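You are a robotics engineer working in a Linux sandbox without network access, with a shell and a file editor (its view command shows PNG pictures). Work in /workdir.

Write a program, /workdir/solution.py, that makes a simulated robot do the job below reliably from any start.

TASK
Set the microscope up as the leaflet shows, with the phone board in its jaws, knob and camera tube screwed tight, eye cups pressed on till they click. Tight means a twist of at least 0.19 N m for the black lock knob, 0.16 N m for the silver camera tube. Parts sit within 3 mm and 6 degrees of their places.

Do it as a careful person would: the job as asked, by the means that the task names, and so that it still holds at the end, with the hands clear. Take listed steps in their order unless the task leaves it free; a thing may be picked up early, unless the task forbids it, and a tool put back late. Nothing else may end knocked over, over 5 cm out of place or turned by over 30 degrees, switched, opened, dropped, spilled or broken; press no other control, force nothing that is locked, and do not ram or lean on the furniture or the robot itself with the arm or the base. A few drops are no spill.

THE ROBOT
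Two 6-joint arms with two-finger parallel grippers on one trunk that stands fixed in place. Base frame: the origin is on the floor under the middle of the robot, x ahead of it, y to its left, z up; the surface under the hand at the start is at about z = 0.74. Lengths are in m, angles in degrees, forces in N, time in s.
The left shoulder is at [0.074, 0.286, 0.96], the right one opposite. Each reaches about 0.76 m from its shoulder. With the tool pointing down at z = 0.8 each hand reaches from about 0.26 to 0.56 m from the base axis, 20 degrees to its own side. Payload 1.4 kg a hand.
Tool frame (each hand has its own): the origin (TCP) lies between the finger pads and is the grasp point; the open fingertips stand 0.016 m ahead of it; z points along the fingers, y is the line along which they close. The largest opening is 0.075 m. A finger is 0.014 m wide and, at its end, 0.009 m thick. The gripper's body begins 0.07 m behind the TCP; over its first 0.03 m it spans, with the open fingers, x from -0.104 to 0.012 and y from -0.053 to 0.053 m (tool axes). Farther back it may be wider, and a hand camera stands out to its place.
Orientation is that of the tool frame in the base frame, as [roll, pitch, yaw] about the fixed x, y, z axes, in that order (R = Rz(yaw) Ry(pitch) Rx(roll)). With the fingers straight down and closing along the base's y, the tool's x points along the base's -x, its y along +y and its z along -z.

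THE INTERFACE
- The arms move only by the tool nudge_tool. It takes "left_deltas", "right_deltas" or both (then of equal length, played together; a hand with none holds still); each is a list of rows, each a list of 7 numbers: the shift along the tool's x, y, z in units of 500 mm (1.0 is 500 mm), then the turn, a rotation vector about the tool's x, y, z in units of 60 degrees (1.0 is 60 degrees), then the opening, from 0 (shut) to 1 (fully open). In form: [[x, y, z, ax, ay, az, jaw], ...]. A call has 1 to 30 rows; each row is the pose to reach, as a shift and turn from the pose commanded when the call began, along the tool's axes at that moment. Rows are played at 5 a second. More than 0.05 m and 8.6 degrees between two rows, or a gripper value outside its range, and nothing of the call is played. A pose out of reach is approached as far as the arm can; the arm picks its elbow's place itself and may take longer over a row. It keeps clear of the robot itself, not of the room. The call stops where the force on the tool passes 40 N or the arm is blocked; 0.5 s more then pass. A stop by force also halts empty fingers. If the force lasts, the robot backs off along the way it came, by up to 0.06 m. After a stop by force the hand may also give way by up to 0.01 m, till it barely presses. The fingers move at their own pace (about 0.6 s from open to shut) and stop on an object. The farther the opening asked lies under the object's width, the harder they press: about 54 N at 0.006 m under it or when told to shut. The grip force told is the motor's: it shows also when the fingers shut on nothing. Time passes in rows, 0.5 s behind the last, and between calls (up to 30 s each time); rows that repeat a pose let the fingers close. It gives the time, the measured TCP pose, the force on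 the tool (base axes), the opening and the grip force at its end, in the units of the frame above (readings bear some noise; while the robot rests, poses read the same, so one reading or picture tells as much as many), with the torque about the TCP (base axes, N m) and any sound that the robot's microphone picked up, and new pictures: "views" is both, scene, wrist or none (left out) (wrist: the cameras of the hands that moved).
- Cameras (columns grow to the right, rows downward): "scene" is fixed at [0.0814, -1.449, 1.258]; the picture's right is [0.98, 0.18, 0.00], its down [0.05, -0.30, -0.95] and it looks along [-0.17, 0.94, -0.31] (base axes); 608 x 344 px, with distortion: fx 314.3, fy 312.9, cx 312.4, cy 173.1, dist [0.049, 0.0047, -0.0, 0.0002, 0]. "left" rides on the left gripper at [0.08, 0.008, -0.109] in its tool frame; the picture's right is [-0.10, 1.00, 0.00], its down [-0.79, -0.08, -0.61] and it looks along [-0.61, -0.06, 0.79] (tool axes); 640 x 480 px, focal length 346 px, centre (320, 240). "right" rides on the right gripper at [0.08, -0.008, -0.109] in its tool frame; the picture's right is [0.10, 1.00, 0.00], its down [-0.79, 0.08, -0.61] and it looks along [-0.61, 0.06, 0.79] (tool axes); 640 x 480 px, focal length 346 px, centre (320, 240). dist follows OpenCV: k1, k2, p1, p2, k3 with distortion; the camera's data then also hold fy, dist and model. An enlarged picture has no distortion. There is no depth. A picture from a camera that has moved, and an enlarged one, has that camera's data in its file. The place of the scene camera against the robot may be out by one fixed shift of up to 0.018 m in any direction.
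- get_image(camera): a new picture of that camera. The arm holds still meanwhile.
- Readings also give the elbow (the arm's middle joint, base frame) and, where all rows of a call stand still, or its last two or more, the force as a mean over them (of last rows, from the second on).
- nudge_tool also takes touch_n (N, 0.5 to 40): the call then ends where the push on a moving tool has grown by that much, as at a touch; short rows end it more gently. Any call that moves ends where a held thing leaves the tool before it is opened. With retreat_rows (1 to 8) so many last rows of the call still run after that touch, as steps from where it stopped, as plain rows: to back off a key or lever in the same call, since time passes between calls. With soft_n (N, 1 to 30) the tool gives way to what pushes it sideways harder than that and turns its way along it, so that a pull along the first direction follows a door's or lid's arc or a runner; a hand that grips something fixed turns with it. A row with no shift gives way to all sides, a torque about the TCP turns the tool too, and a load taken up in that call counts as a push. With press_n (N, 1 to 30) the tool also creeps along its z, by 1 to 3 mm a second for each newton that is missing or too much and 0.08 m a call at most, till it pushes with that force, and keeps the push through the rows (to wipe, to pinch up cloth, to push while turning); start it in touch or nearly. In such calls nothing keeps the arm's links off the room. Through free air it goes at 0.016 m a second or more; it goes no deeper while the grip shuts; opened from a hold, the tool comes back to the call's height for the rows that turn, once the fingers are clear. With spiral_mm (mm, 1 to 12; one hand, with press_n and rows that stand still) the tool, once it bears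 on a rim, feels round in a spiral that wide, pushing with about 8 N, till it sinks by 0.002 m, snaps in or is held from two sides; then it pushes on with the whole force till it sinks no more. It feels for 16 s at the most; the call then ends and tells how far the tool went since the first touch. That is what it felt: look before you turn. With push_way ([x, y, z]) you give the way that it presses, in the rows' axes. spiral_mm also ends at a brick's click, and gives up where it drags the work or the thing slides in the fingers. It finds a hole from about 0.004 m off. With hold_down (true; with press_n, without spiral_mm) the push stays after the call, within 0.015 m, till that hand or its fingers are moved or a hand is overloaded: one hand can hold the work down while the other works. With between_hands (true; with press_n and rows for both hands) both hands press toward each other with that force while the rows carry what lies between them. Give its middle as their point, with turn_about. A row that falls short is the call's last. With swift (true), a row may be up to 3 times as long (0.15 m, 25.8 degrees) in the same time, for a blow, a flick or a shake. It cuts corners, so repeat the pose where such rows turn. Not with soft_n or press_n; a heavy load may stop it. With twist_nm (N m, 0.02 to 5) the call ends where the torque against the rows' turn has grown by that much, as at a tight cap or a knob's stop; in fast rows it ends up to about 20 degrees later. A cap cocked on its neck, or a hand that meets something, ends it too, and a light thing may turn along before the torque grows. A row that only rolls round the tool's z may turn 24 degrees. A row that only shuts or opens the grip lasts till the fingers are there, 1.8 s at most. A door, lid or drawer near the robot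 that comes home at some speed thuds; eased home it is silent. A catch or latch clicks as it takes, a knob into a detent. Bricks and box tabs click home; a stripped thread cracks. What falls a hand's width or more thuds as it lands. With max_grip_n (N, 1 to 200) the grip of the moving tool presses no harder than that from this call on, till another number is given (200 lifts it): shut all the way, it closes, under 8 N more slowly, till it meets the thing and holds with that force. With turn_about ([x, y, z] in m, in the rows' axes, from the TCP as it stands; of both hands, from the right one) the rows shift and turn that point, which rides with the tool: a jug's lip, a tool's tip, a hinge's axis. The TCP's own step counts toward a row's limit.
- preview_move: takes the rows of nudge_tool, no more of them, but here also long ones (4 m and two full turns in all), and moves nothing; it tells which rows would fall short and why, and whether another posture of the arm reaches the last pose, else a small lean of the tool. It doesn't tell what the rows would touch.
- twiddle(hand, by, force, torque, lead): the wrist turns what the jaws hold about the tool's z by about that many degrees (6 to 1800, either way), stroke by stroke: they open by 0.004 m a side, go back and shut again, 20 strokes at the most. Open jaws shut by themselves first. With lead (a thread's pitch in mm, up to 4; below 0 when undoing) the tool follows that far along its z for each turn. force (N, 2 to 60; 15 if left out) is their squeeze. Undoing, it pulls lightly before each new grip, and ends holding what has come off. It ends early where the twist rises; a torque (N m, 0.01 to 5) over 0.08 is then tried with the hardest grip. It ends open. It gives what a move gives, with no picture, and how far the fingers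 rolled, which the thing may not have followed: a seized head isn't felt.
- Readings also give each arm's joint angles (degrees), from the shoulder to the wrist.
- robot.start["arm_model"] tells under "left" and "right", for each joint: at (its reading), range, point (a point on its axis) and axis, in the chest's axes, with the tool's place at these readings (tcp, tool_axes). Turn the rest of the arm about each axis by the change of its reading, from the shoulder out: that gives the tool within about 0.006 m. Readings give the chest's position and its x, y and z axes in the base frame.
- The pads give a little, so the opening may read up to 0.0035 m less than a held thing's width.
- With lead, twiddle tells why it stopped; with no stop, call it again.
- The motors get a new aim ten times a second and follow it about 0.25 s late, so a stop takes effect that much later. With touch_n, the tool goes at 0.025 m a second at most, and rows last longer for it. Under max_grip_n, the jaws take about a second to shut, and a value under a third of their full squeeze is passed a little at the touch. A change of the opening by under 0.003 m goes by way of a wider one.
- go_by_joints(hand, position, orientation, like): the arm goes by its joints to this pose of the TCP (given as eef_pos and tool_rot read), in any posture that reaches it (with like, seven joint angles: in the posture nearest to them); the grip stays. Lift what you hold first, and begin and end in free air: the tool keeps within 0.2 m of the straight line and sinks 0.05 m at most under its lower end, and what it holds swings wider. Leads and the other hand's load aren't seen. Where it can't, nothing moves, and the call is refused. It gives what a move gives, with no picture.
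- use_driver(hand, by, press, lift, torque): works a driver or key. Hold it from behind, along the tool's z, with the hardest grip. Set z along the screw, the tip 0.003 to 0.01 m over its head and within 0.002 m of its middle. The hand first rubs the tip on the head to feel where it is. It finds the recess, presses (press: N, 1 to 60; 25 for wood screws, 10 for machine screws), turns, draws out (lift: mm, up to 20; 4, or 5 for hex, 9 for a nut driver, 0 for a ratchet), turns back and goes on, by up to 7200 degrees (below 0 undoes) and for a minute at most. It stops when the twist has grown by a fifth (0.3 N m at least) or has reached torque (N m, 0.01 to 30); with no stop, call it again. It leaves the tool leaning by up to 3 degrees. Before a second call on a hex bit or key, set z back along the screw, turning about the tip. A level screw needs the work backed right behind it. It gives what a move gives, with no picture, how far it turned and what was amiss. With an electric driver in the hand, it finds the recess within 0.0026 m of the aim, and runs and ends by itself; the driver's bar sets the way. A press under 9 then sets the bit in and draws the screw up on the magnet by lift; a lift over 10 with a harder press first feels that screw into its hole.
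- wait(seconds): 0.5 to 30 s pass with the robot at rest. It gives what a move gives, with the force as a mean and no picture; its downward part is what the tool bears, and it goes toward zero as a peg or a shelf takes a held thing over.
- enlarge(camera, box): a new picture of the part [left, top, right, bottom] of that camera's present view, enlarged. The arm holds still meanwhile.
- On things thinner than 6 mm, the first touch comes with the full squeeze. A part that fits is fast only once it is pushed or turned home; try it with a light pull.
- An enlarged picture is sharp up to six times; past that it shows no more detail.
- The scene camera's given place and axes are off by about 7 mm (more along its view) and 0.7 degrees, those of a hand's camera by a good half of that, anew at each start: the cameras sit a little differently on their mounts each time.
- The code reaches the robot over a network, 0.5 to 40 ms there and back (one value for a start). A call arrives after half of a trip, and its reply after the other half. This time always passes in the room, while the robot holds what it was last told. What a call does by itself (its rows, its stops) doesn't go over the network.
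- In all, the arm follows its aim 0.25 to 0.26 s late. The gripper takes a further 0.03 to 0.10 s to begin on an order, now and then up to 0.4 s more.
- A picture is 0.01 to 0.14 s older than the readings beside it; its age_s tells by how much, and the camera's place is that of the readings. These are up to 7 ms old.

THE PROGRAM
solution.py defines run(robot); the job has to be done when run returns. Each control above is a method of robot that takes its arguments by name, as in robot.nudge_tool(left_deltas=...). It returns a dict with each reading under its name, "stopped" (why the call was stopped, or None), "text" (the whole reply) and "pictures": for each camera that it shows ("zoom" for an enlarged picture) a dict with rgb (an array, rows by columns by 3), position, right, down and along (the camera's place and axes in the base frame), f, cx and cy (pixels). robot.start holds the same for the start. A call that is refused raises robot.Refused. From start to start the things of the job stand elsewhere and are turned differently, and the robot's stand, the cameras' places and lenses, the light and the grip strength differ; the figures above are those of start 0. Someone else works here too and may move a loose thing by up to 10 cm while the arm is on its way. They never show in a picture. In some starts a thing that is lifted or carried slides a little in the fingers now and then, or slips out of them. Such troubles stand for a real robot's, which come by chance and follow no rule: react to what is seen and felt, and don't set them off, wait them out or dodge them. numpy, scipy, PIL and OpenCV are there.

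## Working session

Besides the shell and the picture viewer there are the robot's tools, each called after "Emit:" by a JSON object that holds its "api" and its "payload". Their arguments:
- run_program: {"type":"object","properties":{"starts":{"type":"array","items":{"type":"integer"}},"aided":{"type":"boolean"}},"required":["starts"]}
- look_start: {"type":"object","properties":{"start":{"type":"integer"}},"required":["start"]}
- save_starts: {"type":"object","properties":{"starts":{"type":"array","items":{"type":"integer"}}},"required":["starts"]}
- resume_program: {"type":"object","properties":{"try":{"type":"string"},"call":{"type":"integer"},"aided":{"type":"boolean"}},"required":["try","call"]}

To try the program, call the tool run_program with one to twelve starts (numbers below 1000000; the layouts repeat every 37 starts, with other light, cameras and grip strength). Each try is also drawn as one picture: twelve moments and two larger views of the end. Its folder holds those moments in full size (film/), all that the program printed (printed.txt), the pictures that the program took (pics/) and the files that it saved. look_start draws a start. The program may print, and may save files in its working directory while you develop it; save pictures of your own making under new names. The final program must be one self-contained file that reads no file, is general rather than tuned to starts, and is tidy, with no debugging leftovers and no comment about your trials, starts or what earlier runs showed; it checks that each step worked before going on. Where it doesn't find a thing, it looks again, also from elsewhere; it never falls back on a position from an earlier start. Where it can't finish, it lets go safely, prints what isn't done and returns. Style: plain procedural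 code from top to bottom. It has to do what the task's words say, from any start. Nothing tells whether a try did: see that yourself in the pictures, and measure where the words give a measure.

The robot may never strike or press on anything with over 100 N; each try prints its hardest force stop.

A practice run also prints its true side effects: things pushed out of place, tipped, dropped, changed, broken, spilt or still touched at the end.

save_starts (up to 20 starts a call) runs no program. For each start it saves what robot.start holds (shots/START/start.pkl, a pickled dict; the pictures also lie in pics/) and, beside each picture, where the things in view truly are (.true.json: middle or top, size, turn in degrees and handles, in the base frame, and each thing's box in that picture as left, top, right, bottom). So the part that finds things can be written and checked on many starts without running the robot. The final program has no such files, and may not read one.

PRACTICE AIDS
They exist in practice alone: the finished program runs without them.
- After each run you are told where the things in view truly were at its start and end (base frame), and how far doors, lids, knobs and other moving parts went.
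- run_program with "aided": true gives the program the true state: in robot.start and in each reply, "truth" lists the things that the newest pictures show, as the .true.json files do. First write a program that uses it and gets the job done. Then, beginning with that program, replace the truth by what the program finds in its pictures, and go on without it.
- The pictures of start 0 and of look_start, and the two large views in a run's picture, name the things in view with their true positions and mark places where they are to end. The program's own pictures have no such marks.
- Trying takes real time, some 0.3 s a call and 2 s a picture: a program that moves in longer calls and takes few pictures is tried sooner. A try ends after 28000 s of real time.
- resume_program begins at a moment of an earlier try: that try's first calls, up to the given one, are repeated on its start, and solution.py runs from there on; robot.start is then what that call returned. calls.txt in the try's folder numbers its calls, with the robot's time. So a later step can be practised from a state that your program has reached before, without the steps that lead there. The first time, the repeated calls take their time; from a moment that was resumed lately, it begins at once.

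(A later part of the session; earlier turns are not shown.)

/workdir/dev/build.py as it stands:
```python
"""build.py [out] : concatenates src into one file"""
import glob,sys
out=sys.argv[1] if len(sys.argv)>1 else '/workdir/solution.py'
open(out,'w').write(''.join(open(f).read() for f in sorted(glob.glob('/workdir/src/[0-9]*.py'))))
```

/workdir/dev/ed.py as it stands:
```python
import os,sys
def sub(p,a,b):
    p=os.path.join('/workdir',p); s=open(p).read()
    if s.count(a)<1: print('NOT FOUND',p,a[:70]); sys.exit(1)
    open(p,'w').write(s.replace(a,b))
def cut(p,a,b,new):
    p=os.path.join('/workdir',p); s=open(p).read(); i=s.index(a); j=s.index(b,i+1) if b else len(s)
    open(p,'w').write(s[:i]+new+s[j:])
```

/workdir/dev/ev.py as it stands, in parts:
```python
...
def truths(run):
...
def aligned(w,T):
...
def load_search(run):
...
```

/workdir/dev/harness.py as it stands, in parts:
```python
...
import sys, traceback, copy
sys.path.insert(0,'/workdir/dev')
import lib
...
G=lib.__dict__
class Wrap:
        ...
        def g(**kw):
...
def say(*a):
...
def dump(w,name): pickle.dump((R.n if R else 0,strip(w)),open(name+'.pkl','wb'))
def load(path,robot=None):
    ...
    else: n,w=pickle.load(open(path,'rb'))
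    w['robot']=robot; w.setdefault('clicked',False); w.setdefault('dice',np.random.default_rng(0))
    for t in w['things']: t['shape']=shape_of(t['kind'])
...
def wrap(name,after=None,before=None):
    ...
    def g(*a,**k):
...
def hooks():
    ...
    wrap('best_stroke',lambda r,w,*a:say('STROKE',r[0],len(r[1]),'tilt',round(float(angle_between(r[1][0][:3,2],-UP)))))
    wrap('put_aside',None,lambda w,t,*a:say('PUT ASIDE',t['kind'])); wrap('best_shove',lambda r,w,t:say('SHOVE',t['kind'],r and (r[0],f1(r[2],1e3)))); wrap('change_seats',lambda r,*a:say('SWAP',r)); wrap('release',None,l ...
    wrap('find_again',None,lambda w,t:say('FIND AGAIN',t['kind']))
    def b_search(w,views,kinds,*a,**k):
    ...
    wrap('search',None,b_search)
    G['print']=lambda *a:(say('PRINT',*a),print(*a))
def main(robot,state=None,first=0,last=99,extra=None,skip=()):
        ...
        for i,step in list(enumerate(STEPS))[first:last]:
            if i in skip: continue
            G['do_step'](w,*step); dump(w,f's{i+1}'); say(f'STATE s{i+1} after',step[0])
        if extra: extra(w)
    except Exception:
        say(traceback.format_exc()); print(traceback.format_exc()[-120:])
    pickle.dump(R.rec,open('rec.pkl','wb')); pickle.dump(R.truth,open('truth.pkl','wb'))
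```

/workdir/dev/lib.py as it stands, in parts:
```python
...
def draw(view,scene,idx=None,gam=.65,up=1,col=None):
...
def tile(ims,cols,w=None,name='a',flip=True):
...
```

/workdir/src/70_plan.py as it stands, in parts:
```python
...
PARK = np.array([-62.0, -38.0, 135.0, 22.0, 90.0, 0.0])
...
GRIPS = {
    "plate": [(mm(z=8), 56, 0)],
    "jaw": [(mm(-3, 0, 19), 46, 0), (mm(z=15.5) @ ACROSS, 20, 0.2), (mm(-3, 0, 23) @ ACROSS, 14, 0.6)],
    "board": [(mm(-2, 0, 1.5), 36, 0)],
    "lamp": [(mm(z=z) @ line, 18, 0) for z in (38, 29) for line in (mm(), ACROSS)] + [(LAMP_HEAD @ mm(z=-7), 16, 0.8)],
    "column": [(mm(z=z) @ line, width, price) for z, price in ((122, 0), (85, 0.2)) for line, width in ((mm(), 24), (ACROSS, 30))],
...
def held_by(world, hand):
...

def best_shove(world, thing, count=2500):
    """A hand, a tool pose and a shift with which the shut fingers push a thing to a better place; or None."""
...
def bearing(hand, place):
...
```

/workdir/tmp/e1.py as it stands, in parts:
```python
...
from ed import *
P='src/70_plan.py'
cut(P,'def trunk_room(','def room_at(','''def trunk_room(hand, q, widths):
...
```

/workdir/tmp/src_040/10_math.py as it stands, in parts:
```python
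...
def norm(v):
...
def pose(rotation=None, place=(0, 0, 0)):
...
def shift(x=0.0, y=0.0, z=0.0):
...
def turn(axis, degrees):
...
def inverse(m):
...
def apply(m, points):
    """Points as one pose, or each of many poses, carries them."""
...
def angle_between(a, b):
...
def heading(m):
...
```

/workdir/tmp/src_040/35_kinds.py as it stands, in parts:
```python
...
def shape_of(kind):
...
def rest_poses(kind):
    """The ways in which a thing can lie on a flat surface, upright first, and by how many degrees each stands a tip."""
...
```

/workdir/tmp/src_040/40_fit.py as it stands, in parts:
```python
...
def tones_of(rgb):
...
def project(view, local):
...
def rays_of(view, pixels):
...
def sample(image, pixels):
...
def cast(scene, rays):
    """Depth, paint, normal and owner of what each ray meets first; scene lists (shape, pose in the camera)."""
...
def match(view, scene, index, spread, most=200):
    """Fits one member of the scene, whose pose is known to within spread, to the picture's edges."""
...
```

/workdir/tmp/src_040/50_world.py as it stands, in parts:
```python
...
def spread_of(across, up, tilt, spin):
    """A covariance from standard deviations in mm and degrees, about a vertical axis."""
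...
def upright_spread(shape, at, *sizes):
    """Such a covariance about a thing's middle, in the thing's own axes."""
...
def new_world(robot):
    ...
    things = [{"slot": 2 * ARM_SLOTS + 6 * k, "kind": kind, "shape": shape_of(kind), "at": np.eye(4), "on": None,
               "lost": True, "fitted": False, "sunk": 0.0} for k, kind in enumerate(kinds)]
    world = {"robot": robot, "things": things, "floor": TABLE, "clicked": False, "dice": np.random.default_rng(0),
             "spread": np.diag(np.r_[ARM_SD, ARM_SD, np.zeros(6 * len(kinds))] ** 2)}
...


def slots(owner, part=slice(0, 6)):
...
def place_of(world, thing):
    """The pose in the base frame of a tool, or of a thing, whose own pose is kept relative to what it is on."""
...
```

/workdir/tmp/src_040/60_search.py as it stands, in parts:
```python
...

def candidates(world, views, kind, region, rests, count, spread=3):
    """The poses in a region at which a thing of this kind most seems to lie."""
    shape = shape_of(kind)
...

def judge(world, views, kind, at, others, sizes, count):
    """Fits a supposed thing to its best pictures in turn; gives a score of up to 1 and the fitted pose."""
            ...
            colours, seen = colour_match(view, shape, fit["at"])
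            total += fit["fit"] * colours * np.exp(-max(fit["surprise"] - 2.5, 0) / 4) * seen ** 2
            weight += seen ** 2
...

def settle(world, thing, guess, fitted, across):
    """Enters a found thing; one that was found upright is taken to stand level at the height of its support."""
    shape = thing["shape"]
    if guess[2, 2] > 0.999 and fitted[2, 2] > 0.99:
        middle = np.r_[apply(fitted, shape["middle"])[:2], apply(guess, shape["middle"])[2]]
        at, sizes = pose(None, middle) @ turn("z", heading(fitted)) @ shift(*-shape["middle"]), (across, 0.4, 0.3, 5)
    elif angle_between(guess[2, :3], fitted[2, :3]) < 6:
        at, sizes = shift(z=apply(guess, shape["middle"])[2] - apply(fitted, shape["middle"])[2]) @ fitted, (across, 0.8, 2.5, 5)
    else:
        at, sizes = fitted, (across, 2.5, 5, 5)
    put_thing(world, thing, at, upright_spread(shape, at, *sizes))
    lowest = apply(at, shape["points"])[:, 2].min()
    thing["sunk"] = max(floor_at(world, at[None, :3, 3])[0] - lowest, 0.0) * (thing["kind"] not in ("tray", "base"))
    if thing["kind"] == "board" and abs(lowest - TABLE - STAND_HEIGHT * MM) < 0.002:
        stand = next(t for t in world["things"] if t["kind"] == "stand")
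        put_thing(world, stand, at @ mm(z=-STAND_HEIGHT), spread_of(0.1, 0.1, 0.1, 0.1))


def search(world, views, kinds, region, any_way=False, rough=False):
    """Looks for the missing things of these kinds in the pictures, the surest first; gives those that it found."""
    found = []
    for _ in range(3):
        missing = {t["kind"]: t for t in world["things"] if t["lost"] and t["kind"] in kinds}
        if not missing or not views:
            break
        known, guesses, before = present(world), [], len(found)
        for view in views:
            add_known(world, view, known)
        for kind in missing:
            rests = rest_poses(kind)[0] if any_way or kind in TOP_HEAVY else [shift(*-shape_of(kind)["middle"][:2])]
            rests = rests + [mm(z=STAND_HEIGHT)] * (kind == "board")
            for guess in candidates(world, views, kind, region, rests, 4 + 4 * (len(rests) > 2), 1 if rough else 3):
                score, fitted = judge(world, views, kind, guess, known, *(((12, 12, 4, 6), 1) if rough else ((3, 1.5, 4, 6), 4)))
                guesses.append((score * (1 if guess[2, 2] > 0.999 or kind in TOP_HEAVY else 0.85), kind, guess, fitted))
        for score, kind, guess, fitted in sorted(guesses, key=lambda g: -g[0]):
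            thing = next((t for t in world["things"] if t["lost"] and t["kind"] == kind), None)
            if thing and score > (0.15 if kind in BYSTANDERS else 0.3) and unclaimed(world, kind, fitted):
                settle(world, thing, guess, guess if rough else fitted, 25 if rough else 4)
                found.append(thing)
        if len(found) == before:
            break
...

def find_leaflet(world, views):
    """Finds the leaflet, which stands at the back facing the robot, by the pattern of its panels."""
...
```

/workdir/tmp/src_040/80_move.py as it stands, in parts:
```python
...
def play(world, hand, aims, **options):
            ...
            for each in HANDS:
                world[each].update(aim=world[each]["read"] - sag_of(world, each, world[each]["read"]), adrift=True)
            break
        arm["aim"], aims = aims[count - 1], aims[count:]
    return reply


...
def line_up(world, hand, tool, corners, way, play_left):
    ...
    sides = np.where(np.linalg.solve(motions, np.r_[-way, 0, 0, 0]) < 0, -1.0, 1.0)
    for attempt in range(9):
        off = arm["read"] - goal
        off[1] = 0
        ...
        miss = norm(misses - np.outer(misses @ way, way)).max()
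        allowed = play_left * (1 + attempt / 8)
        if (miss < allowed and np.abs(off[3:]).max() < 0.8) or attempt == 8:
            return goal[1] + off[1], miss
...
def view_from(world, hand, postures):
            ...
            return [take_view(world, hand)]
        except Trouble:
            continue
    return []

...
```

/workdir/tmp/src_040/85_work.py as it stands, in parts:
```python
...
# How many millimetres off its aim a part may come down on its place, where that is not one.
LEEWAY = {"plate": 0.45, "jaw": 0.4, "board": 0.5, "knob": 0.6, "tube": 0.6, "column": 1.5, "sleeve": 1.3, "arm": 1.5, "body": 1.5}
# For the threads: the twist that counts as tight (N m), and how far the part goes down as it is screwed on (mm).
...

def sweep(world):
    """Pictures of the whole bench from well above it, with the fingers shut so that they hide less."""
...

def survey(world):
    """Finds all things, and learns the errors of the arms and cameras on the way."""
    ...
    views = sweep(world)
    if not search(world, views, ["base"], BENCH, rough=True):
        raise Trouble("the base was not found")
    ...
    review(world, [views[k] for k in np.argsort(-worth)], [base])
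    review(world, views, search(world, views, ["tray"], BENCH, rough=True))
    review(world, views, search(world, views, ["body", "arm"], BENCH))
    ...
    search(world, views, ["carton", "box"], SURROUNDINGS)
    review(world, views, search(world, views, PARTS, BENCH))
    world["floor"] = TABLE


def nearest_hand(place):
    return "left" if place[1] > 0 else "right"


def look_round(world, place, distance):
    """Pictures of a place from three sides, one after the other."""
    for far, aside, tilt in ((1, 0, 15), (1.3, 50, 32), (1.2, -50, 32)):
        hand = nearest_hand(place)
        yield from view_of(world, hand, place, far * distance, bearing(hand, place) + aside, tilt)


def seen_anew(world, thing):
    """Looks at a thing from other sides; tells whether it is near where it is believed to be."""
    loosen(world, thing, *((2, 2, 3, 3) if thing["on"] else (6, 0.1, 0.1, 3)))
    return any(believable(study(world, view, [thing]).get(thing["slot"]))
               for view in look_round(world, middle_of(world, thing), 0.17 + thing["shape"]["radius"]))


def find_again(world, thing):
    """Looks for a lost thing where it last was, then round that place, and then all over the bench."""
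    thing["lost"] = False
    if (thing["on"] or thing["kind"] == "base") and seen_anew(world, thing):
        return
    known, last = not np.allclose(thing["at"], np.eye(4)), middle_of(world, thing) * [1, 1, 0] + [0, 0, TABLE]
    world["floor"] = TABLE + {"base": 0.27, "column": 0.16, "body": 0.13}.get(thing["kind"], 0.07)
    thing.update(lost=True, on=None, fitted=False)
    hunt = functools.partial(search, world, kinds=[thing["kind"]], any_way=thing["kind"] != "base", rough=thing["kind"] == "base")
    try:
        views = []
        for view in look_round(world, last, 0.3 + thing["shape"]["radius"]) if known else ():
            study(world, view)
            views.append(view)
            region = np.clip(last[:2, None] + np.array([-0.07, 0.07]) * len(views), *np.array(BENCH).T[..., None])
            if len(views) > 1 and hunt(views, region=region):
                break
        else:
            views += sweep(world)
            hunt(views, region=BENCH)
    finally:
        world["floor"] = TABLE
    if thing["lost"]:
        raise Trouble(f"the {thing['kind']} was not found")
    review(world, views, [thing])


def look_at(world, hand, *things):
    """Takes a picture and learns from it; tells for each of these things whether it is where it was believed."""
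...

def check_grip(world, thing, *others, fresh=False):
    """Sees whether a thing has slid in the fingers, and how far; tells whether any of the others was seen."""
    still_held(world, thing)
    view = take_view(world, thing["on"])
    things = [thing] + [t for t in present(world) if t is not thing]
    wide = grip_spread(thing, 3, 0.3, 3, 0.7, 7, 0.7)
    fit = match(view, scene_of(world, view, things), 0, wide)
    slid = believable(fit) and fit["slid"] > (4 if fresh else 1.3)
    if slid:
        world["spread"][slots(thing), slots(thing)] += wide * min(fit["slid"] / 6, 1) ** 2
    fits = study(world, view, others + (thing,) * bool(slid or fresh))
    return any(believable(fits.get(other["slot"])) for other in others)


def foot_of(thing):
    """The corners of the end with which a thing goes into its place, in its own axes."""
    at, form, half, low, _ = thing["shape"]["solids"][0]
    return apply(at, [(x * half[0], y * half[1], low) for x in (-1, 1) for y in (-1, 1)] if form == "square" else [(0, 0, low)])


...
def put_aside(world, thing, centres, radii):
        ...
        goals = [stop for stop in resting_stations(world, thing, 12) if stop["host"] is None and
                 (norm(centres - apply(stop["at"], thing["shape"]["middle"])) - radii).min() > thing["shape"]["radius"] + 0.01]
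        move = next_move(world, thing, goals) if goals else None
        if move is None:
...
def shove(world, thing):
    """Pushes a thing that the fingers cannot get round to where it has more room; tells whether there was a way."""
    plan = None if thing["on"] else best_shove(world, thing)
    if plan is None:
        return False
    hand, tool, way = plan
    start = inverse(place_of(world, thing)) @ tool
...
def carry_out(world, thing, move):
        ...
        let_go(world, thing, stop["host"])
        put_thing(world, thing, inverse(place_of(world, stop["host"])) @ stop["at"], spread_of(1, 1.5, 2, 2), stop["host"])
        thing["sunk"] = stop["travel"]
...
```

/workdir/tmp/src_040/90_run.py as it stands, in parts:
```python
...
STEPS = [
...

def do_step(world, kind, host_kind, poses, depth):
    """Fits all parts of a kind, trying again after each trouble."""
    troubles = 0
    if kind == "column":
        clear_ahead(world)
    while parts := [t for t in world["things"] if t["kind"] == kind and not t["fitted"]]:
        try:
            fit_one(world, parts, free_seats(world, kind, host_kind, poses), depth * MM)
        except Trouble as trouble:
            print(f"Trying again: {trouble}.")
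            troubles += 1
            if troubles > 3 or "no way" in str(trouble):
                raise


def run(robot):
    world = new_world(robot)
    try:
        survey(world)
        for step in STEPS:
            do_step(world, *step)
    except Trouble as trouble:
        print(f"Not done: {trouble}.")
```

```bash
cd /workdir && cat > tmp/e2.py <<'E'
import sys; sys.path.insert(0,'/workdir/dev')
from ed import *
S='src/60_search.py'
sub(S,'def candidates(world, views, kind, region, rests, count, spread=3):\n    """The poses in a region at which a thing of this kind most seems to lie."""',
'''def leaning_candidates(world, views, kind, poses):
    """Poses near these at which a thing seems to lie if it may lean on something."""
    shape, rng = shape_of(kind), world["dice"]
    for size in (1, 1, 0.6, 0.35) if len(poses) else ():
        pivots = pose(None, apply(poses, shape["middle"]))
        turns = Rotation.from_rotvec(rng.normal(0, 0.2 * size, (250 * len(poses), 3))).as_matrix()
        nudges = pose(turns, rng.normal(0, size * np.array([0.002, 0.002, 0.004]), (len(turns), 3))).reshape(250, -1, 4, 4)
        tried = (pivots @ nudges @ inverse(pivots) @ poses).reshape(-1, 4, 4)
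        tried = np.concatenate([poses, tried[tried[:, 2, :3] @ shape["skin"].T + tried[:, 2, 3:] > TABLE - 0.002).all(1)]])
        poses = distinct(kind, tried, rate_all(views, kind, tried, True, 3), 6, 0.25 * shape["radius"] + 0.003)[0]
    return [at for at in poses[:3] if unclaimed(world, kind, at)]


def candidates(world, views, kind, region, rests, count, spread=3):
    """The poses in a region at which a thing of this kind most seems to lie."""'''.replace('tried[tried[:, 2, :3]','tried[(tried[:, 2, :3]'))
sub(S,'def judge(world,','''def shading_match(view, shape, at):
    """For a thing of one colour at this pose in the camera's axes: how well its upper faces are the bright ones."""
    corners = project(view, apply(at, shape["points"]))
    pixels = np.stack(np.meshgrid(*map(np.arange, np.floor(corners.min(0)), corners.max(0) + 1)), -1)
    depth, paint, normal, _ = cast([(shape, at)], rays_of(view, pixels).reshape(-1, 3))
    inner = cv2.erode(np.uint8((paint == shape["main"]) & np.isfinite(depth)).reshape(pixels.shape[:2]), None, iterations=2) > 0
    if inner.sum() < 30:
        return 0.7
    upward = cv2.GaussianBlur(np.float32(normal @ view["camera"][2, :3]).reshape(inner.shape), (0, 0), 1.1)
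    a, b = (v[inner] - v[inner].mean() for v in (upward, sample(view["tones"], pixels)[..., 0]))
    return np.clip(0.4 + 0.8 * (a @ b) / (norm(a) * norm(b) + 1e-6), 0.4, 1.1)


def judge(world,''')
sub(S,'''            total += fit["fit"] * colours''','''            colours *= shading_match(view, shape, fit["at"]) if kind == "jaw" else 1
            total += fit["fit"] * colours''')
cut(S,'def settle(','def find_leaflet(','''def settle(world, thing, guess, fitted, across):
    """Enters a found thing; one that is much as a resting guess has it is taken to be at that guess's height."""
    shape = thing["shape"]
    rise = np.inf if guess is None else (apply(fitted, shape["middle"]) - apply(guess, shape["middle"]))[2]
    resting = abs(rise) < 0.003 + 0.04 * shape["radius"] or thing["kind"] not in GRIPS
    if resting and guess[2, 2] > 0.999 and fitted[2, 2] > 0.99:
        middle = apply(fitted, shape["middle"]) - rise * UP
        at, sizes = pose(None, middle) @ turn("z", heading(fitted)) @ shift(*-shape["middle"]), (across, 0.4, 0.3, 5)
    elif resting and angle_between(guess[2, :3], fitted[2, :3]) < 6:
        at, sizes = shift(z=-rise) @ fitted, (across, 0.8, 2.5, 5)
    else:
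        at, sizes = fitted, (across, 2.5, 5, 5)
    put_thing(world, thing, at, upright_spread(shape, at, *sizes))
    lowest = apply(at, shape["points"])[:, 2].min()
    thing["sunk"] = max(floor_at(world, at[None, :3, 3])[0] - lowest, 0.0) * (thing["kind"] in GRIPS and at[2, 2] > 0.98)
    if thing["kind"] == "board" and abs(lowest - TABLE - STAND_HEIGHT * MM) < 0.002:
        stand = next(t for t in world["things"] if t["kind"] == "stand")
        put_thing(world, stand, at @ mm(z=-STAND_HEIGHT), spread_of(0.1, 0.1, 0.1, 0.1))


def guesses_for(world, views, kind, region, care):
    """How a thing may lie in a region: for each way a score, the resting pose that was tried if any, and the fitted pose.

    With care 0 one picture will do, with 2 any part may have fallen over, and with 3 it may lean on something."""
    rests = rest_poses(kind)[0] if kind in TOP_HEAVY or (care > 1 and kind in GRIPS) else [shift(*-shape_of(kind)["middle"][:2])]
    rests, known, guesses = rests + [mm(z=STAND_HEIGHT)] * (kind == "board"), present(world), []
    poses = candidates(world, views, kind, region, rests, 4 + 4 * (len(rests) > 2), 3 if care else 1)
    for guess in poses:
        score, fitted = judge(world, views, kind, guess, known, *(((3, 1.5, 4, 6), 4) if care else ((12, 12, 4, 6), 1)))
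        guesses.append((score * (1 if guess[2, 2] > 0.999 or kind in TOP_HEAVY else 0.85), guess, fitted if care else guess))
    if care > 2 and kind in GRIPS and max([score for score, _, _ in guesses], default=1) < 0.7:
        for guess in leaning_candidates(world, views, kind, np.array(poses + [fitted for _, _, fitted in guesses])):
            score, fitted = judge(world, views, kind, guess, known, (3, 3, 6, 6), 4)
            guesses.append((0.85 * score, None, fitted))
    return guesses


def search(world, views, kinds, region, care=1):
    """Looks for the missing things of these kinds in the pictures, the surest first; gives those that it found.

    Places that looked a little like a thing are kept as leads."""
    found, wanted = [], [t for t in world["things"] if t["lost"] and t["kind"] in kinds and not t["on"]]
    for _ in range(3):
        missing = dict.fromkeys(t["kind"] for t in wanted if t["lost"])
        if not missing or not views:
            break
        before = len(found)
        for view in views:
            add_known(world, view, present(world))
        guesses = [(*guess, kind) for kind in missing for guess in guesses_for(world, views, kind, region, care)]
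        for score, guess, fitted, kind in sorted(guesses, key=lambda g: -g[0]):
            thing = next((t for t in wanted if t["lost"] and t["kind"] == kind), None)
            if thing and score > (0.15 if kind in BYSTANDERS else 0.3) and unclaimed(world, kind, fitted):
                settle(world, thing, guess, fitted, 4 if care else 25)
                thing["score"] = score
                found.append(thing)
            elif care < 3 and score > 0.06:
                world["leads"].append((score, kind, fitted))
        if len(found) == before or care > 2:
            break
    return found


''')
sub('src/50_world.py','"clicked": False, "dice"','"clicked": False, "leads": [], "dice"')
sub('src/50_world.py','"fitted": False, "sunk": 0.0}','"fitted": False, "sunk": 0.0, "score": 0.0, "shoves": 0}')
W='src/85_work.py'
cut(W,'def sweep(','def survey(','''def sweep(world, variety=0):
    """Pictures of the whole bench from well above it, with the fingers shut so that they hide less."""
    views = []
    for hand in HANDS:
        for posture in LOOKOUTS if not held_by(world, hand) else ():
            world[hand]["jaw"] = 0.0
            posture = posture + variety * world["dice"].normal(0, [8, 4, 5, 0, 8, 25])
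            views += view_from(world, hand, np.clip(posture - np.outer([0, 10, 20], [0, 1, 0, 0, 0, 0]), JOINT_LOW + 4, JOINT_HIGH - 4))
        world[hand]["jaw"] = float(not held_by(world, hand))
    return views


''')
sub(W,'["base"], BENCH, rough=True)','["base"], BENCH, 0)')
sub(W,'["tray"], BENCH, rough=True)','["tray"], BENCH, 0)')
sub(W,'''    review(world, views, search(world, views, PARTS, BENCH))
    world["floor"] = TABLE
''','''    review(world, views, search(world, views, PARTS, BENCH))
    world["floor"] = TABLE + 0.07
    for thing in present(world, *PARTS):
        if thing["kind"] in TOP_HEAVY or thing["score"] < 0.45:
            look_closely(world, thing, middle_of(world, thing))
    for thing in world["things"]:
        if thing["lost"] and thing["kind"] in PARTS:
            thing["at"] = np.eye(4)
            find_again(world, thing)
    world["floor"] = TABLE
''')
cut(W,'def look_round(','def look_at(','''def look_round(world, place, distance):
    """Pictures of a place from three sides, one after the other."""
    hand, turned = nearest_hand(place), world["dice"].uniform(-15, 15)
    if held_by(world, hand) and abs(place[1]) < 0.25:
        hand = HANDS[hand == "left"]
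    for far, aside, tilt in ((1, 0, 15), (1.15, 50, 32), (1.15, -50, 32)):
        yield from view_of(world, hand, place, far * distance, bearing(hand, place) + aside + turned, tilt)


def seen_anew(world, thing):
    """Looks at a thing from other sides; tells whether it is near where it is believed to be."""
    for k, view in enumerate(look_round(world, middle_of(world, thing), 0.17 + thing["shape"]["radius"])):
        loosen(world, thing, *np.array((2, 3, 3, 3) if thing["on"] else (6, 0.1, 0.1, 3)) * (1 + k / 2))
        if believable(study(world, view, [thing]).get(thing["slot"])):
            return True
    return False


def look_closely(world, thing, place, reach=0.035):
    """Searches new pictures of a place, so far round it, for a thing; tells whether it was found."""
    views = list(look_round(world, place, min(0.13 + 1.4 * reach + 2 * thing["shape"]["radius"], 0.42)))
    thing["lost"] = True
    for view in views:
        study(world, view)
    others = [t for t in world["things"] if t["lost"] and t["kind"] == thing["kind"] and t is not thing]
    region = np.clip(place[:2, None] + [-reach, reach], *np.array(BENCH).T[..., None])
    search(dict(world, things=[t for t in world["things"] if not any(t is other for other in others)]), views, [thing["kind"]], region,
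           3 * (thing["kind"] != "base"))
    if not thing["lost"]:
        review(world, views, [thing])
    return not thing["lost"]


def follow_leads(world, thing):
    """Looks closely at the places that seemed most like a lost thing; tells whether it was at one of them."""
    leads, visited = sorted([lead for lead in world["leads"] if lead[1] == thing["kind"]], key=lambda lead: -lead[0]), []
    world["leads"] = [lead for lead in world["leads"] if lead[1] != thing["kind"]]
    for _, kind, at in leads:
        place = apply(at, thing["shape"]["middle"])
        if len(visited) < 3 and all(norm(place - old) > 0.03 for old in visited) and unclaimed(world, kind, at):
            visited.append(place)
            if look_closely(world, thing, place):
                return True
    return False


def hunt(world, thing, last):
    """Looks for a lost thing where it last was, if that is known, then round that place, then all over the bench."""
    if last is not None and any(look_closely(world, thing, last, reach) for reach in (0.035, 0.14)):
        return True
    for variety in (0.5, 1):
        if follow_leads(world, thing):
            return True
        views = sweep(world, variety)
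        for view in views:
            study(world, view)
        for found in search(world, views, [thing["kind"]], BENCH, 2 * (thing["kind"] != "base")):
            review(world, views, [found])
            look_closely(world, found, middle_of(world, found))
        if not thing["lost"]:
            return True
    return follow_leads(world, thing)


def find_again(world, thing):
    """Finds a thing that is not where it was believed to be."""
    thing["lost"] = False
    if (thing["on"] or thing["kind"] == "base") and seen_anew(world, thing):
        return
    last = None if np.allclose(thing["at"], np.eye(4)) else middle_of(world, thing) * [1, 1, 0] + (TABLE + 0.015) * UP
    if last is not None:
        world["leads"] = [lead for lead in world["leads"] if lead[1] != thing["kind"]]
    thing.update(at=place_of(world, thing), lost=True, on=None, fitted=False)
    floor, world["floor"] = world["floor"], TABLE + (0.27 if thing["kind"] == "base" else max(2 * thing["shape"]["radius"], 0.07))
    try:
        if not hunt(world, thing, last):
            raise Trouble(f"the {thing['kind']} was not found")
    finally:
        world["floor"] = floor


''')
cut(W,'def check_grip(','def foot_of(','''def check_grip(world, thing, *others, fresh=False):
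    """Sees whether a thing has slid in the fingers, and how far; tells whether any of the others was seen."""
    still_held(world, thing)
    view = take_view(world, thing["on"])
    scene = scene_of(world, view, [thing] + [t for t in present(world) if t is not thing])
    wide = grip_spread(thing, 3, 0.3, 3, 0.7, 7, 0.7)
    fit = match(view, scene, 0, wide)
    if fit and fit["fit"] < 0.6:
        farther = match(view, scene, 0, 9 * wide)
        fit = farther if believable(farther) and farther["fit"] > fit["fit"] + 0.15 else fit
    slid = believable(fit) and fit["slid"] > (4 if fresh else 1.3)
    if slid:
        world["spread"][slots(thing), slots(thing)] += wide * min(fit["slid"] / 6, 3) ** 2
    fits = study(world, view, others + (thing,) * bool(slid or fresh))
    world[thing["on"]]["load"] = (KINDS[thing["kind"]][2], *apply(thing["at"], thing["shape"]["centre"]))
    return any(believable(fits.get(other["slot"])) for other in others)


''')
sub(W,'''    plan = None if thing["on"] else best_shove(world, thing)
    if plan is None:
        return False
''','''    plan = None if thing["on"] or thing["shoves"] > 4 else best_shove(world, thing, 2500) or best_shove(world, thing, 25000)
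    if plan is None:
        return False
    thing["shoves"] += 1
''')
sub('src/70_plan.py','def best_shove(world, thing, count=2500):','def best_shove(world, thing, count):')
sub(W,'LEEWAY = {"plate": 0.45, "jaw": 0.4, "board": 0.5, "knob": 0.6, "tube": 0.6,','LEEWAY = {"plate": 0.6, "jaw": 0.55, "board": 0.6, "knob": 0.7, "tube": 0.7,')
sub(W,'''stop["at"], spread_of(1, 1.5, 2, 2), stop["host"])''','''stop["at"],
                  spread_of(1, 5 if stop["host"]["kind"] == "tray" else 1.5, 2, 2), stop["host"])''')
M='src/80_move.py'
sub(M,'''adrift=True)
            break
        arm["aim"], aims''','''adrift=True)
            if thing := held_by(world, hand):
                still_held(world, thing)
            break
        arm["aim"], aims''')
sub(M,'''    for attempt in range(9):
        off = arm''','''    for attempt in range(6):
        off = arm''')
sub(M,'play_left * (1 + attempt / 8)','play_left * (1 + attempt / 6)')
sub(M,'or attempt == 8:','or attempt == 5:')
sub(M,'''        except Trouble:
            continue
    return []''','''        except Trouble:
            continue
    return []''')
cut('src/90_run.py','def do_step(',None,'''def do_step(world, kind, host_kind, poses, depth):
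    """Fits all parts of a kind, trying again after each trouble."""
    troubles, cleared = 0, kind != "column"
    while parts := [t for t in world["things"] if t["kind"] == kind and not t["fitted"]]:
        try:
            if not cleared:
                cleared = True
                clear_ahead(world)
            set_free(world, kind)
            fit_one(world, parts, free_seats(world, kind, host_kind, poses), depth * MM)
        except Trouble as trouble:
            troubles += 1 + 2 * str(trouble).startswith("no way") + 3 * str(trouble).endswith("not found")
            if troubles > 7:
                raise
            print(f"Trying again: {trouble}.")


def set_free(world, kind=None):
    """Sets down what the hands hold, unless it is of this kind, and finds the loose parts that were lost from sight."""
    for hand in HANDS:
        if (thing := held_by(world, hand)) and thing["kind"] != kind:
            release(world, thing)
    for thing in world["things"]:
        if kind and thing["lost"] and thing["kind"] in PARTS:
            find_again(world, thing)


def run(robot):
    world = new_world(robot)
    try:
        survey(world)
        for step in STEPS:
            do_step(world, *step)
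    except Trouble as trouble:
        print(f"Not done: {trouble}.")
''')
H='dev/harness.py'
sub(H,"w.setdefault('clicked',False);","w.setdefault('clicked',False); w.setdefault('leads',[]); [(t.setdefault('score',1),t.setdefault('shoves',0)) for t in w['things']];")
sub(H,"lambda r,w,t:say('SHOVE'","lambda r,w,t,n:say('SHOVE'")
sub(H,"    wrap('find_again'","    wrap('guesses_for',lambda r,w,v,k,reg,care:care>1 and say(' guesses',k,care,len(v),' '.join(f'{s:.2f}{\"*\" if g is None else \"\"}/{angle_between(f[:3,2],UP):.0f}' for s,g,f in sorted(r,key=lambda g:-g[0])[:5])))\n    wrap('find_again'")
sub(H,'''            if i in skip: continue
            G['do_step'](w,*step); dump(w,f's{i+1}'); say(f'STATE s{i+1} after',step[0])
''','''            if i in skip: continue
            need={'board':'jaw','arm':'sleeve','knob':'arm'}.get(step[0],step[1])
            if need!='base' and not all(t['fitted'] for t in w['things'] if t['kind']==need): continue
            try: G['do_step'](w,*step); dump(w,f's{i+1}'); say(f'STATE s{i+1} after',step[0])
            except Exception as e:
                dump(w,f'f{i}'); say('FAILED',step[0],repr(e) if isinstance(e,Trouble) else traceback.format_exc()); print('FAILED',step[0],repr(e)[:80])
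                w['floor']=TABLE
                for t in w['things']:
                    if t['lost'] and t['kind']==step[0]: t.update(lost=False,on=None,at=shift(2,2,0))
                try: G['set_free'](w)
                except Exception: say(traceback.format_exc())
                dump(w,f's{i+1}'); say(f'STATE s{i+1} after failed',step[0])
        try: [G['travel'](w,h,PARK) for h in HANDS]
        except Trouble: pass
''')
sub(H,"G['print']=lambda *a:(say('PRINT',*a),print(*a))","G['print']=lambda *a:say('PRINT',*a)")
E
python tmp/e2.py && cat dev/stub.sh && cat > tmp/t38.py <<'E'
import sys; sys.path.insert(0,'/workdir/dev')
from ev import *
for run in sys.argv[1:]:
    views,w=load_search(run); w['leads']=[]; w['dice']=np.random.default_rng(0); w1=load(f'/workdir/tmp/w{run.split("start")[1]}.pkl')[1]
    for t,u in zip(w['things'],w1['things']):
        if t['lost']: t.update(at=u['at'],lost=u['lost'])
    out=[]; t0=time.time()
    for t in present(w,'jaw','lamp'):
        p=middle_of(w,t); t['lost']=True
        for v in views: add_known(w,v,present(w))
        r=guesses_for(w,views,t['kind'],p[:2,None]+[-.035,.035],3); t['lost']=False
        u=min([u for u in aligned(w1,truths(run)) if u['kind']==t['kind']],key=lambda u:norm(u['centre']-p))
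        out.append(f"{t['kind']} {u['tilt']}: "+' '.join(f'{s:.2f}{"*" if g is None else ""}/{angle_between(f[:3,2],UP):.0f}'[1:] for s,g,f in sorted(r,key=lambda g:-g[0])[:4]))
    print(run[9:],f'{time.time()-t0:.0f}s',' | '.join(out))
E
python tmp/t38.py 038_start{1,11,16,19} & python tmp/t38.py 034_start{10,0,4} 038_start15; wait
```

```text
#!/bin/bash
# stub.sh "args" : dev solution
printf "import sys; sys.path.insert(0,'/workdir/dev')\nimport harness\ndef run(robot): harness.main(robot,$1)\n" > /workdir/solution.py
10 24s jaw 90: .69/90 .52*/91 .41/9 .36/47 | lamp 90: .67/92 .57*/92 .45*/83 .44/91 | jaw 41: .62/49 .46*/59 .35/27 .35/94 | lamp 90: .57/90 .49*/90 .44/89 .38*/86
0 20s jaw 0: .80/1 .56/27 .45/33 .34/85 | lamp 90: .67/91 .57*/91 .46/91 .39/87 | jaw 0: .66/3 .57*/1 .57*/3 .53/37 | lamp 90: .65/90 .55*/90 .50*/91 .45*/92
4 22s jaw 0: .77/1 .45/17 .29/97 .23/25 | lamp 90: .59/90 .51*/90 .48*/89 .33*/110 | jaw 0: .47/179 .38*/179 .36/163 .29/95 | lamp 90: .53/93 .46*/94 .42*/83 .36/69
15 22s jaw 0: .71/1 .47/18 .42/43 .41/91 | lamp 90: .61/90 .52*/90 .48*/88 .34/90 | jaw 0: .71/1 .45/95 .43/22 .39/31 | lamp 90: .59/90 .48*/92 .37*/82 .34/91
1 23s jaw 0: .57/5 .50/86 .48*/6 .47/86 | lamp 90: .53/90 .42*/92 .37*/82 .28/93 | jaw 0: .60/2 .55*/6 .45/40 .37/90
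11 25s jaw 0: .69/0 .60*/1 .47/86 .44/88 | lamp 90: .49/88 .43*/88 .41*/86 .35/91 | jaw 0: .61/2 .44*/8 .36/20 .36/39 | lamp 90: .51/91 .42*/92 .41*/90 .32/89
16 23s jaw 0: .61/1 .44*/1 .44*/6 .43/14 | lamp 90: .57/89 .49*/91 .34*/102 .34/87 | jaw 0: .55*/6 .49/18 .37/22 .27/93 | lamp 90: .41/88 .33*/89 .31*/85 .29/90
19 22s jaw 0: .66/0 .46/87 .37/3 .33/44 | lamp 90: .54/90 .45*/90 .35/93 .35*/85 | jaw 35: .30/22 .27/24 .26*/25 .19*/21 | lamp 90: .53/92 .45*/92 .37*/87 .34/92
```

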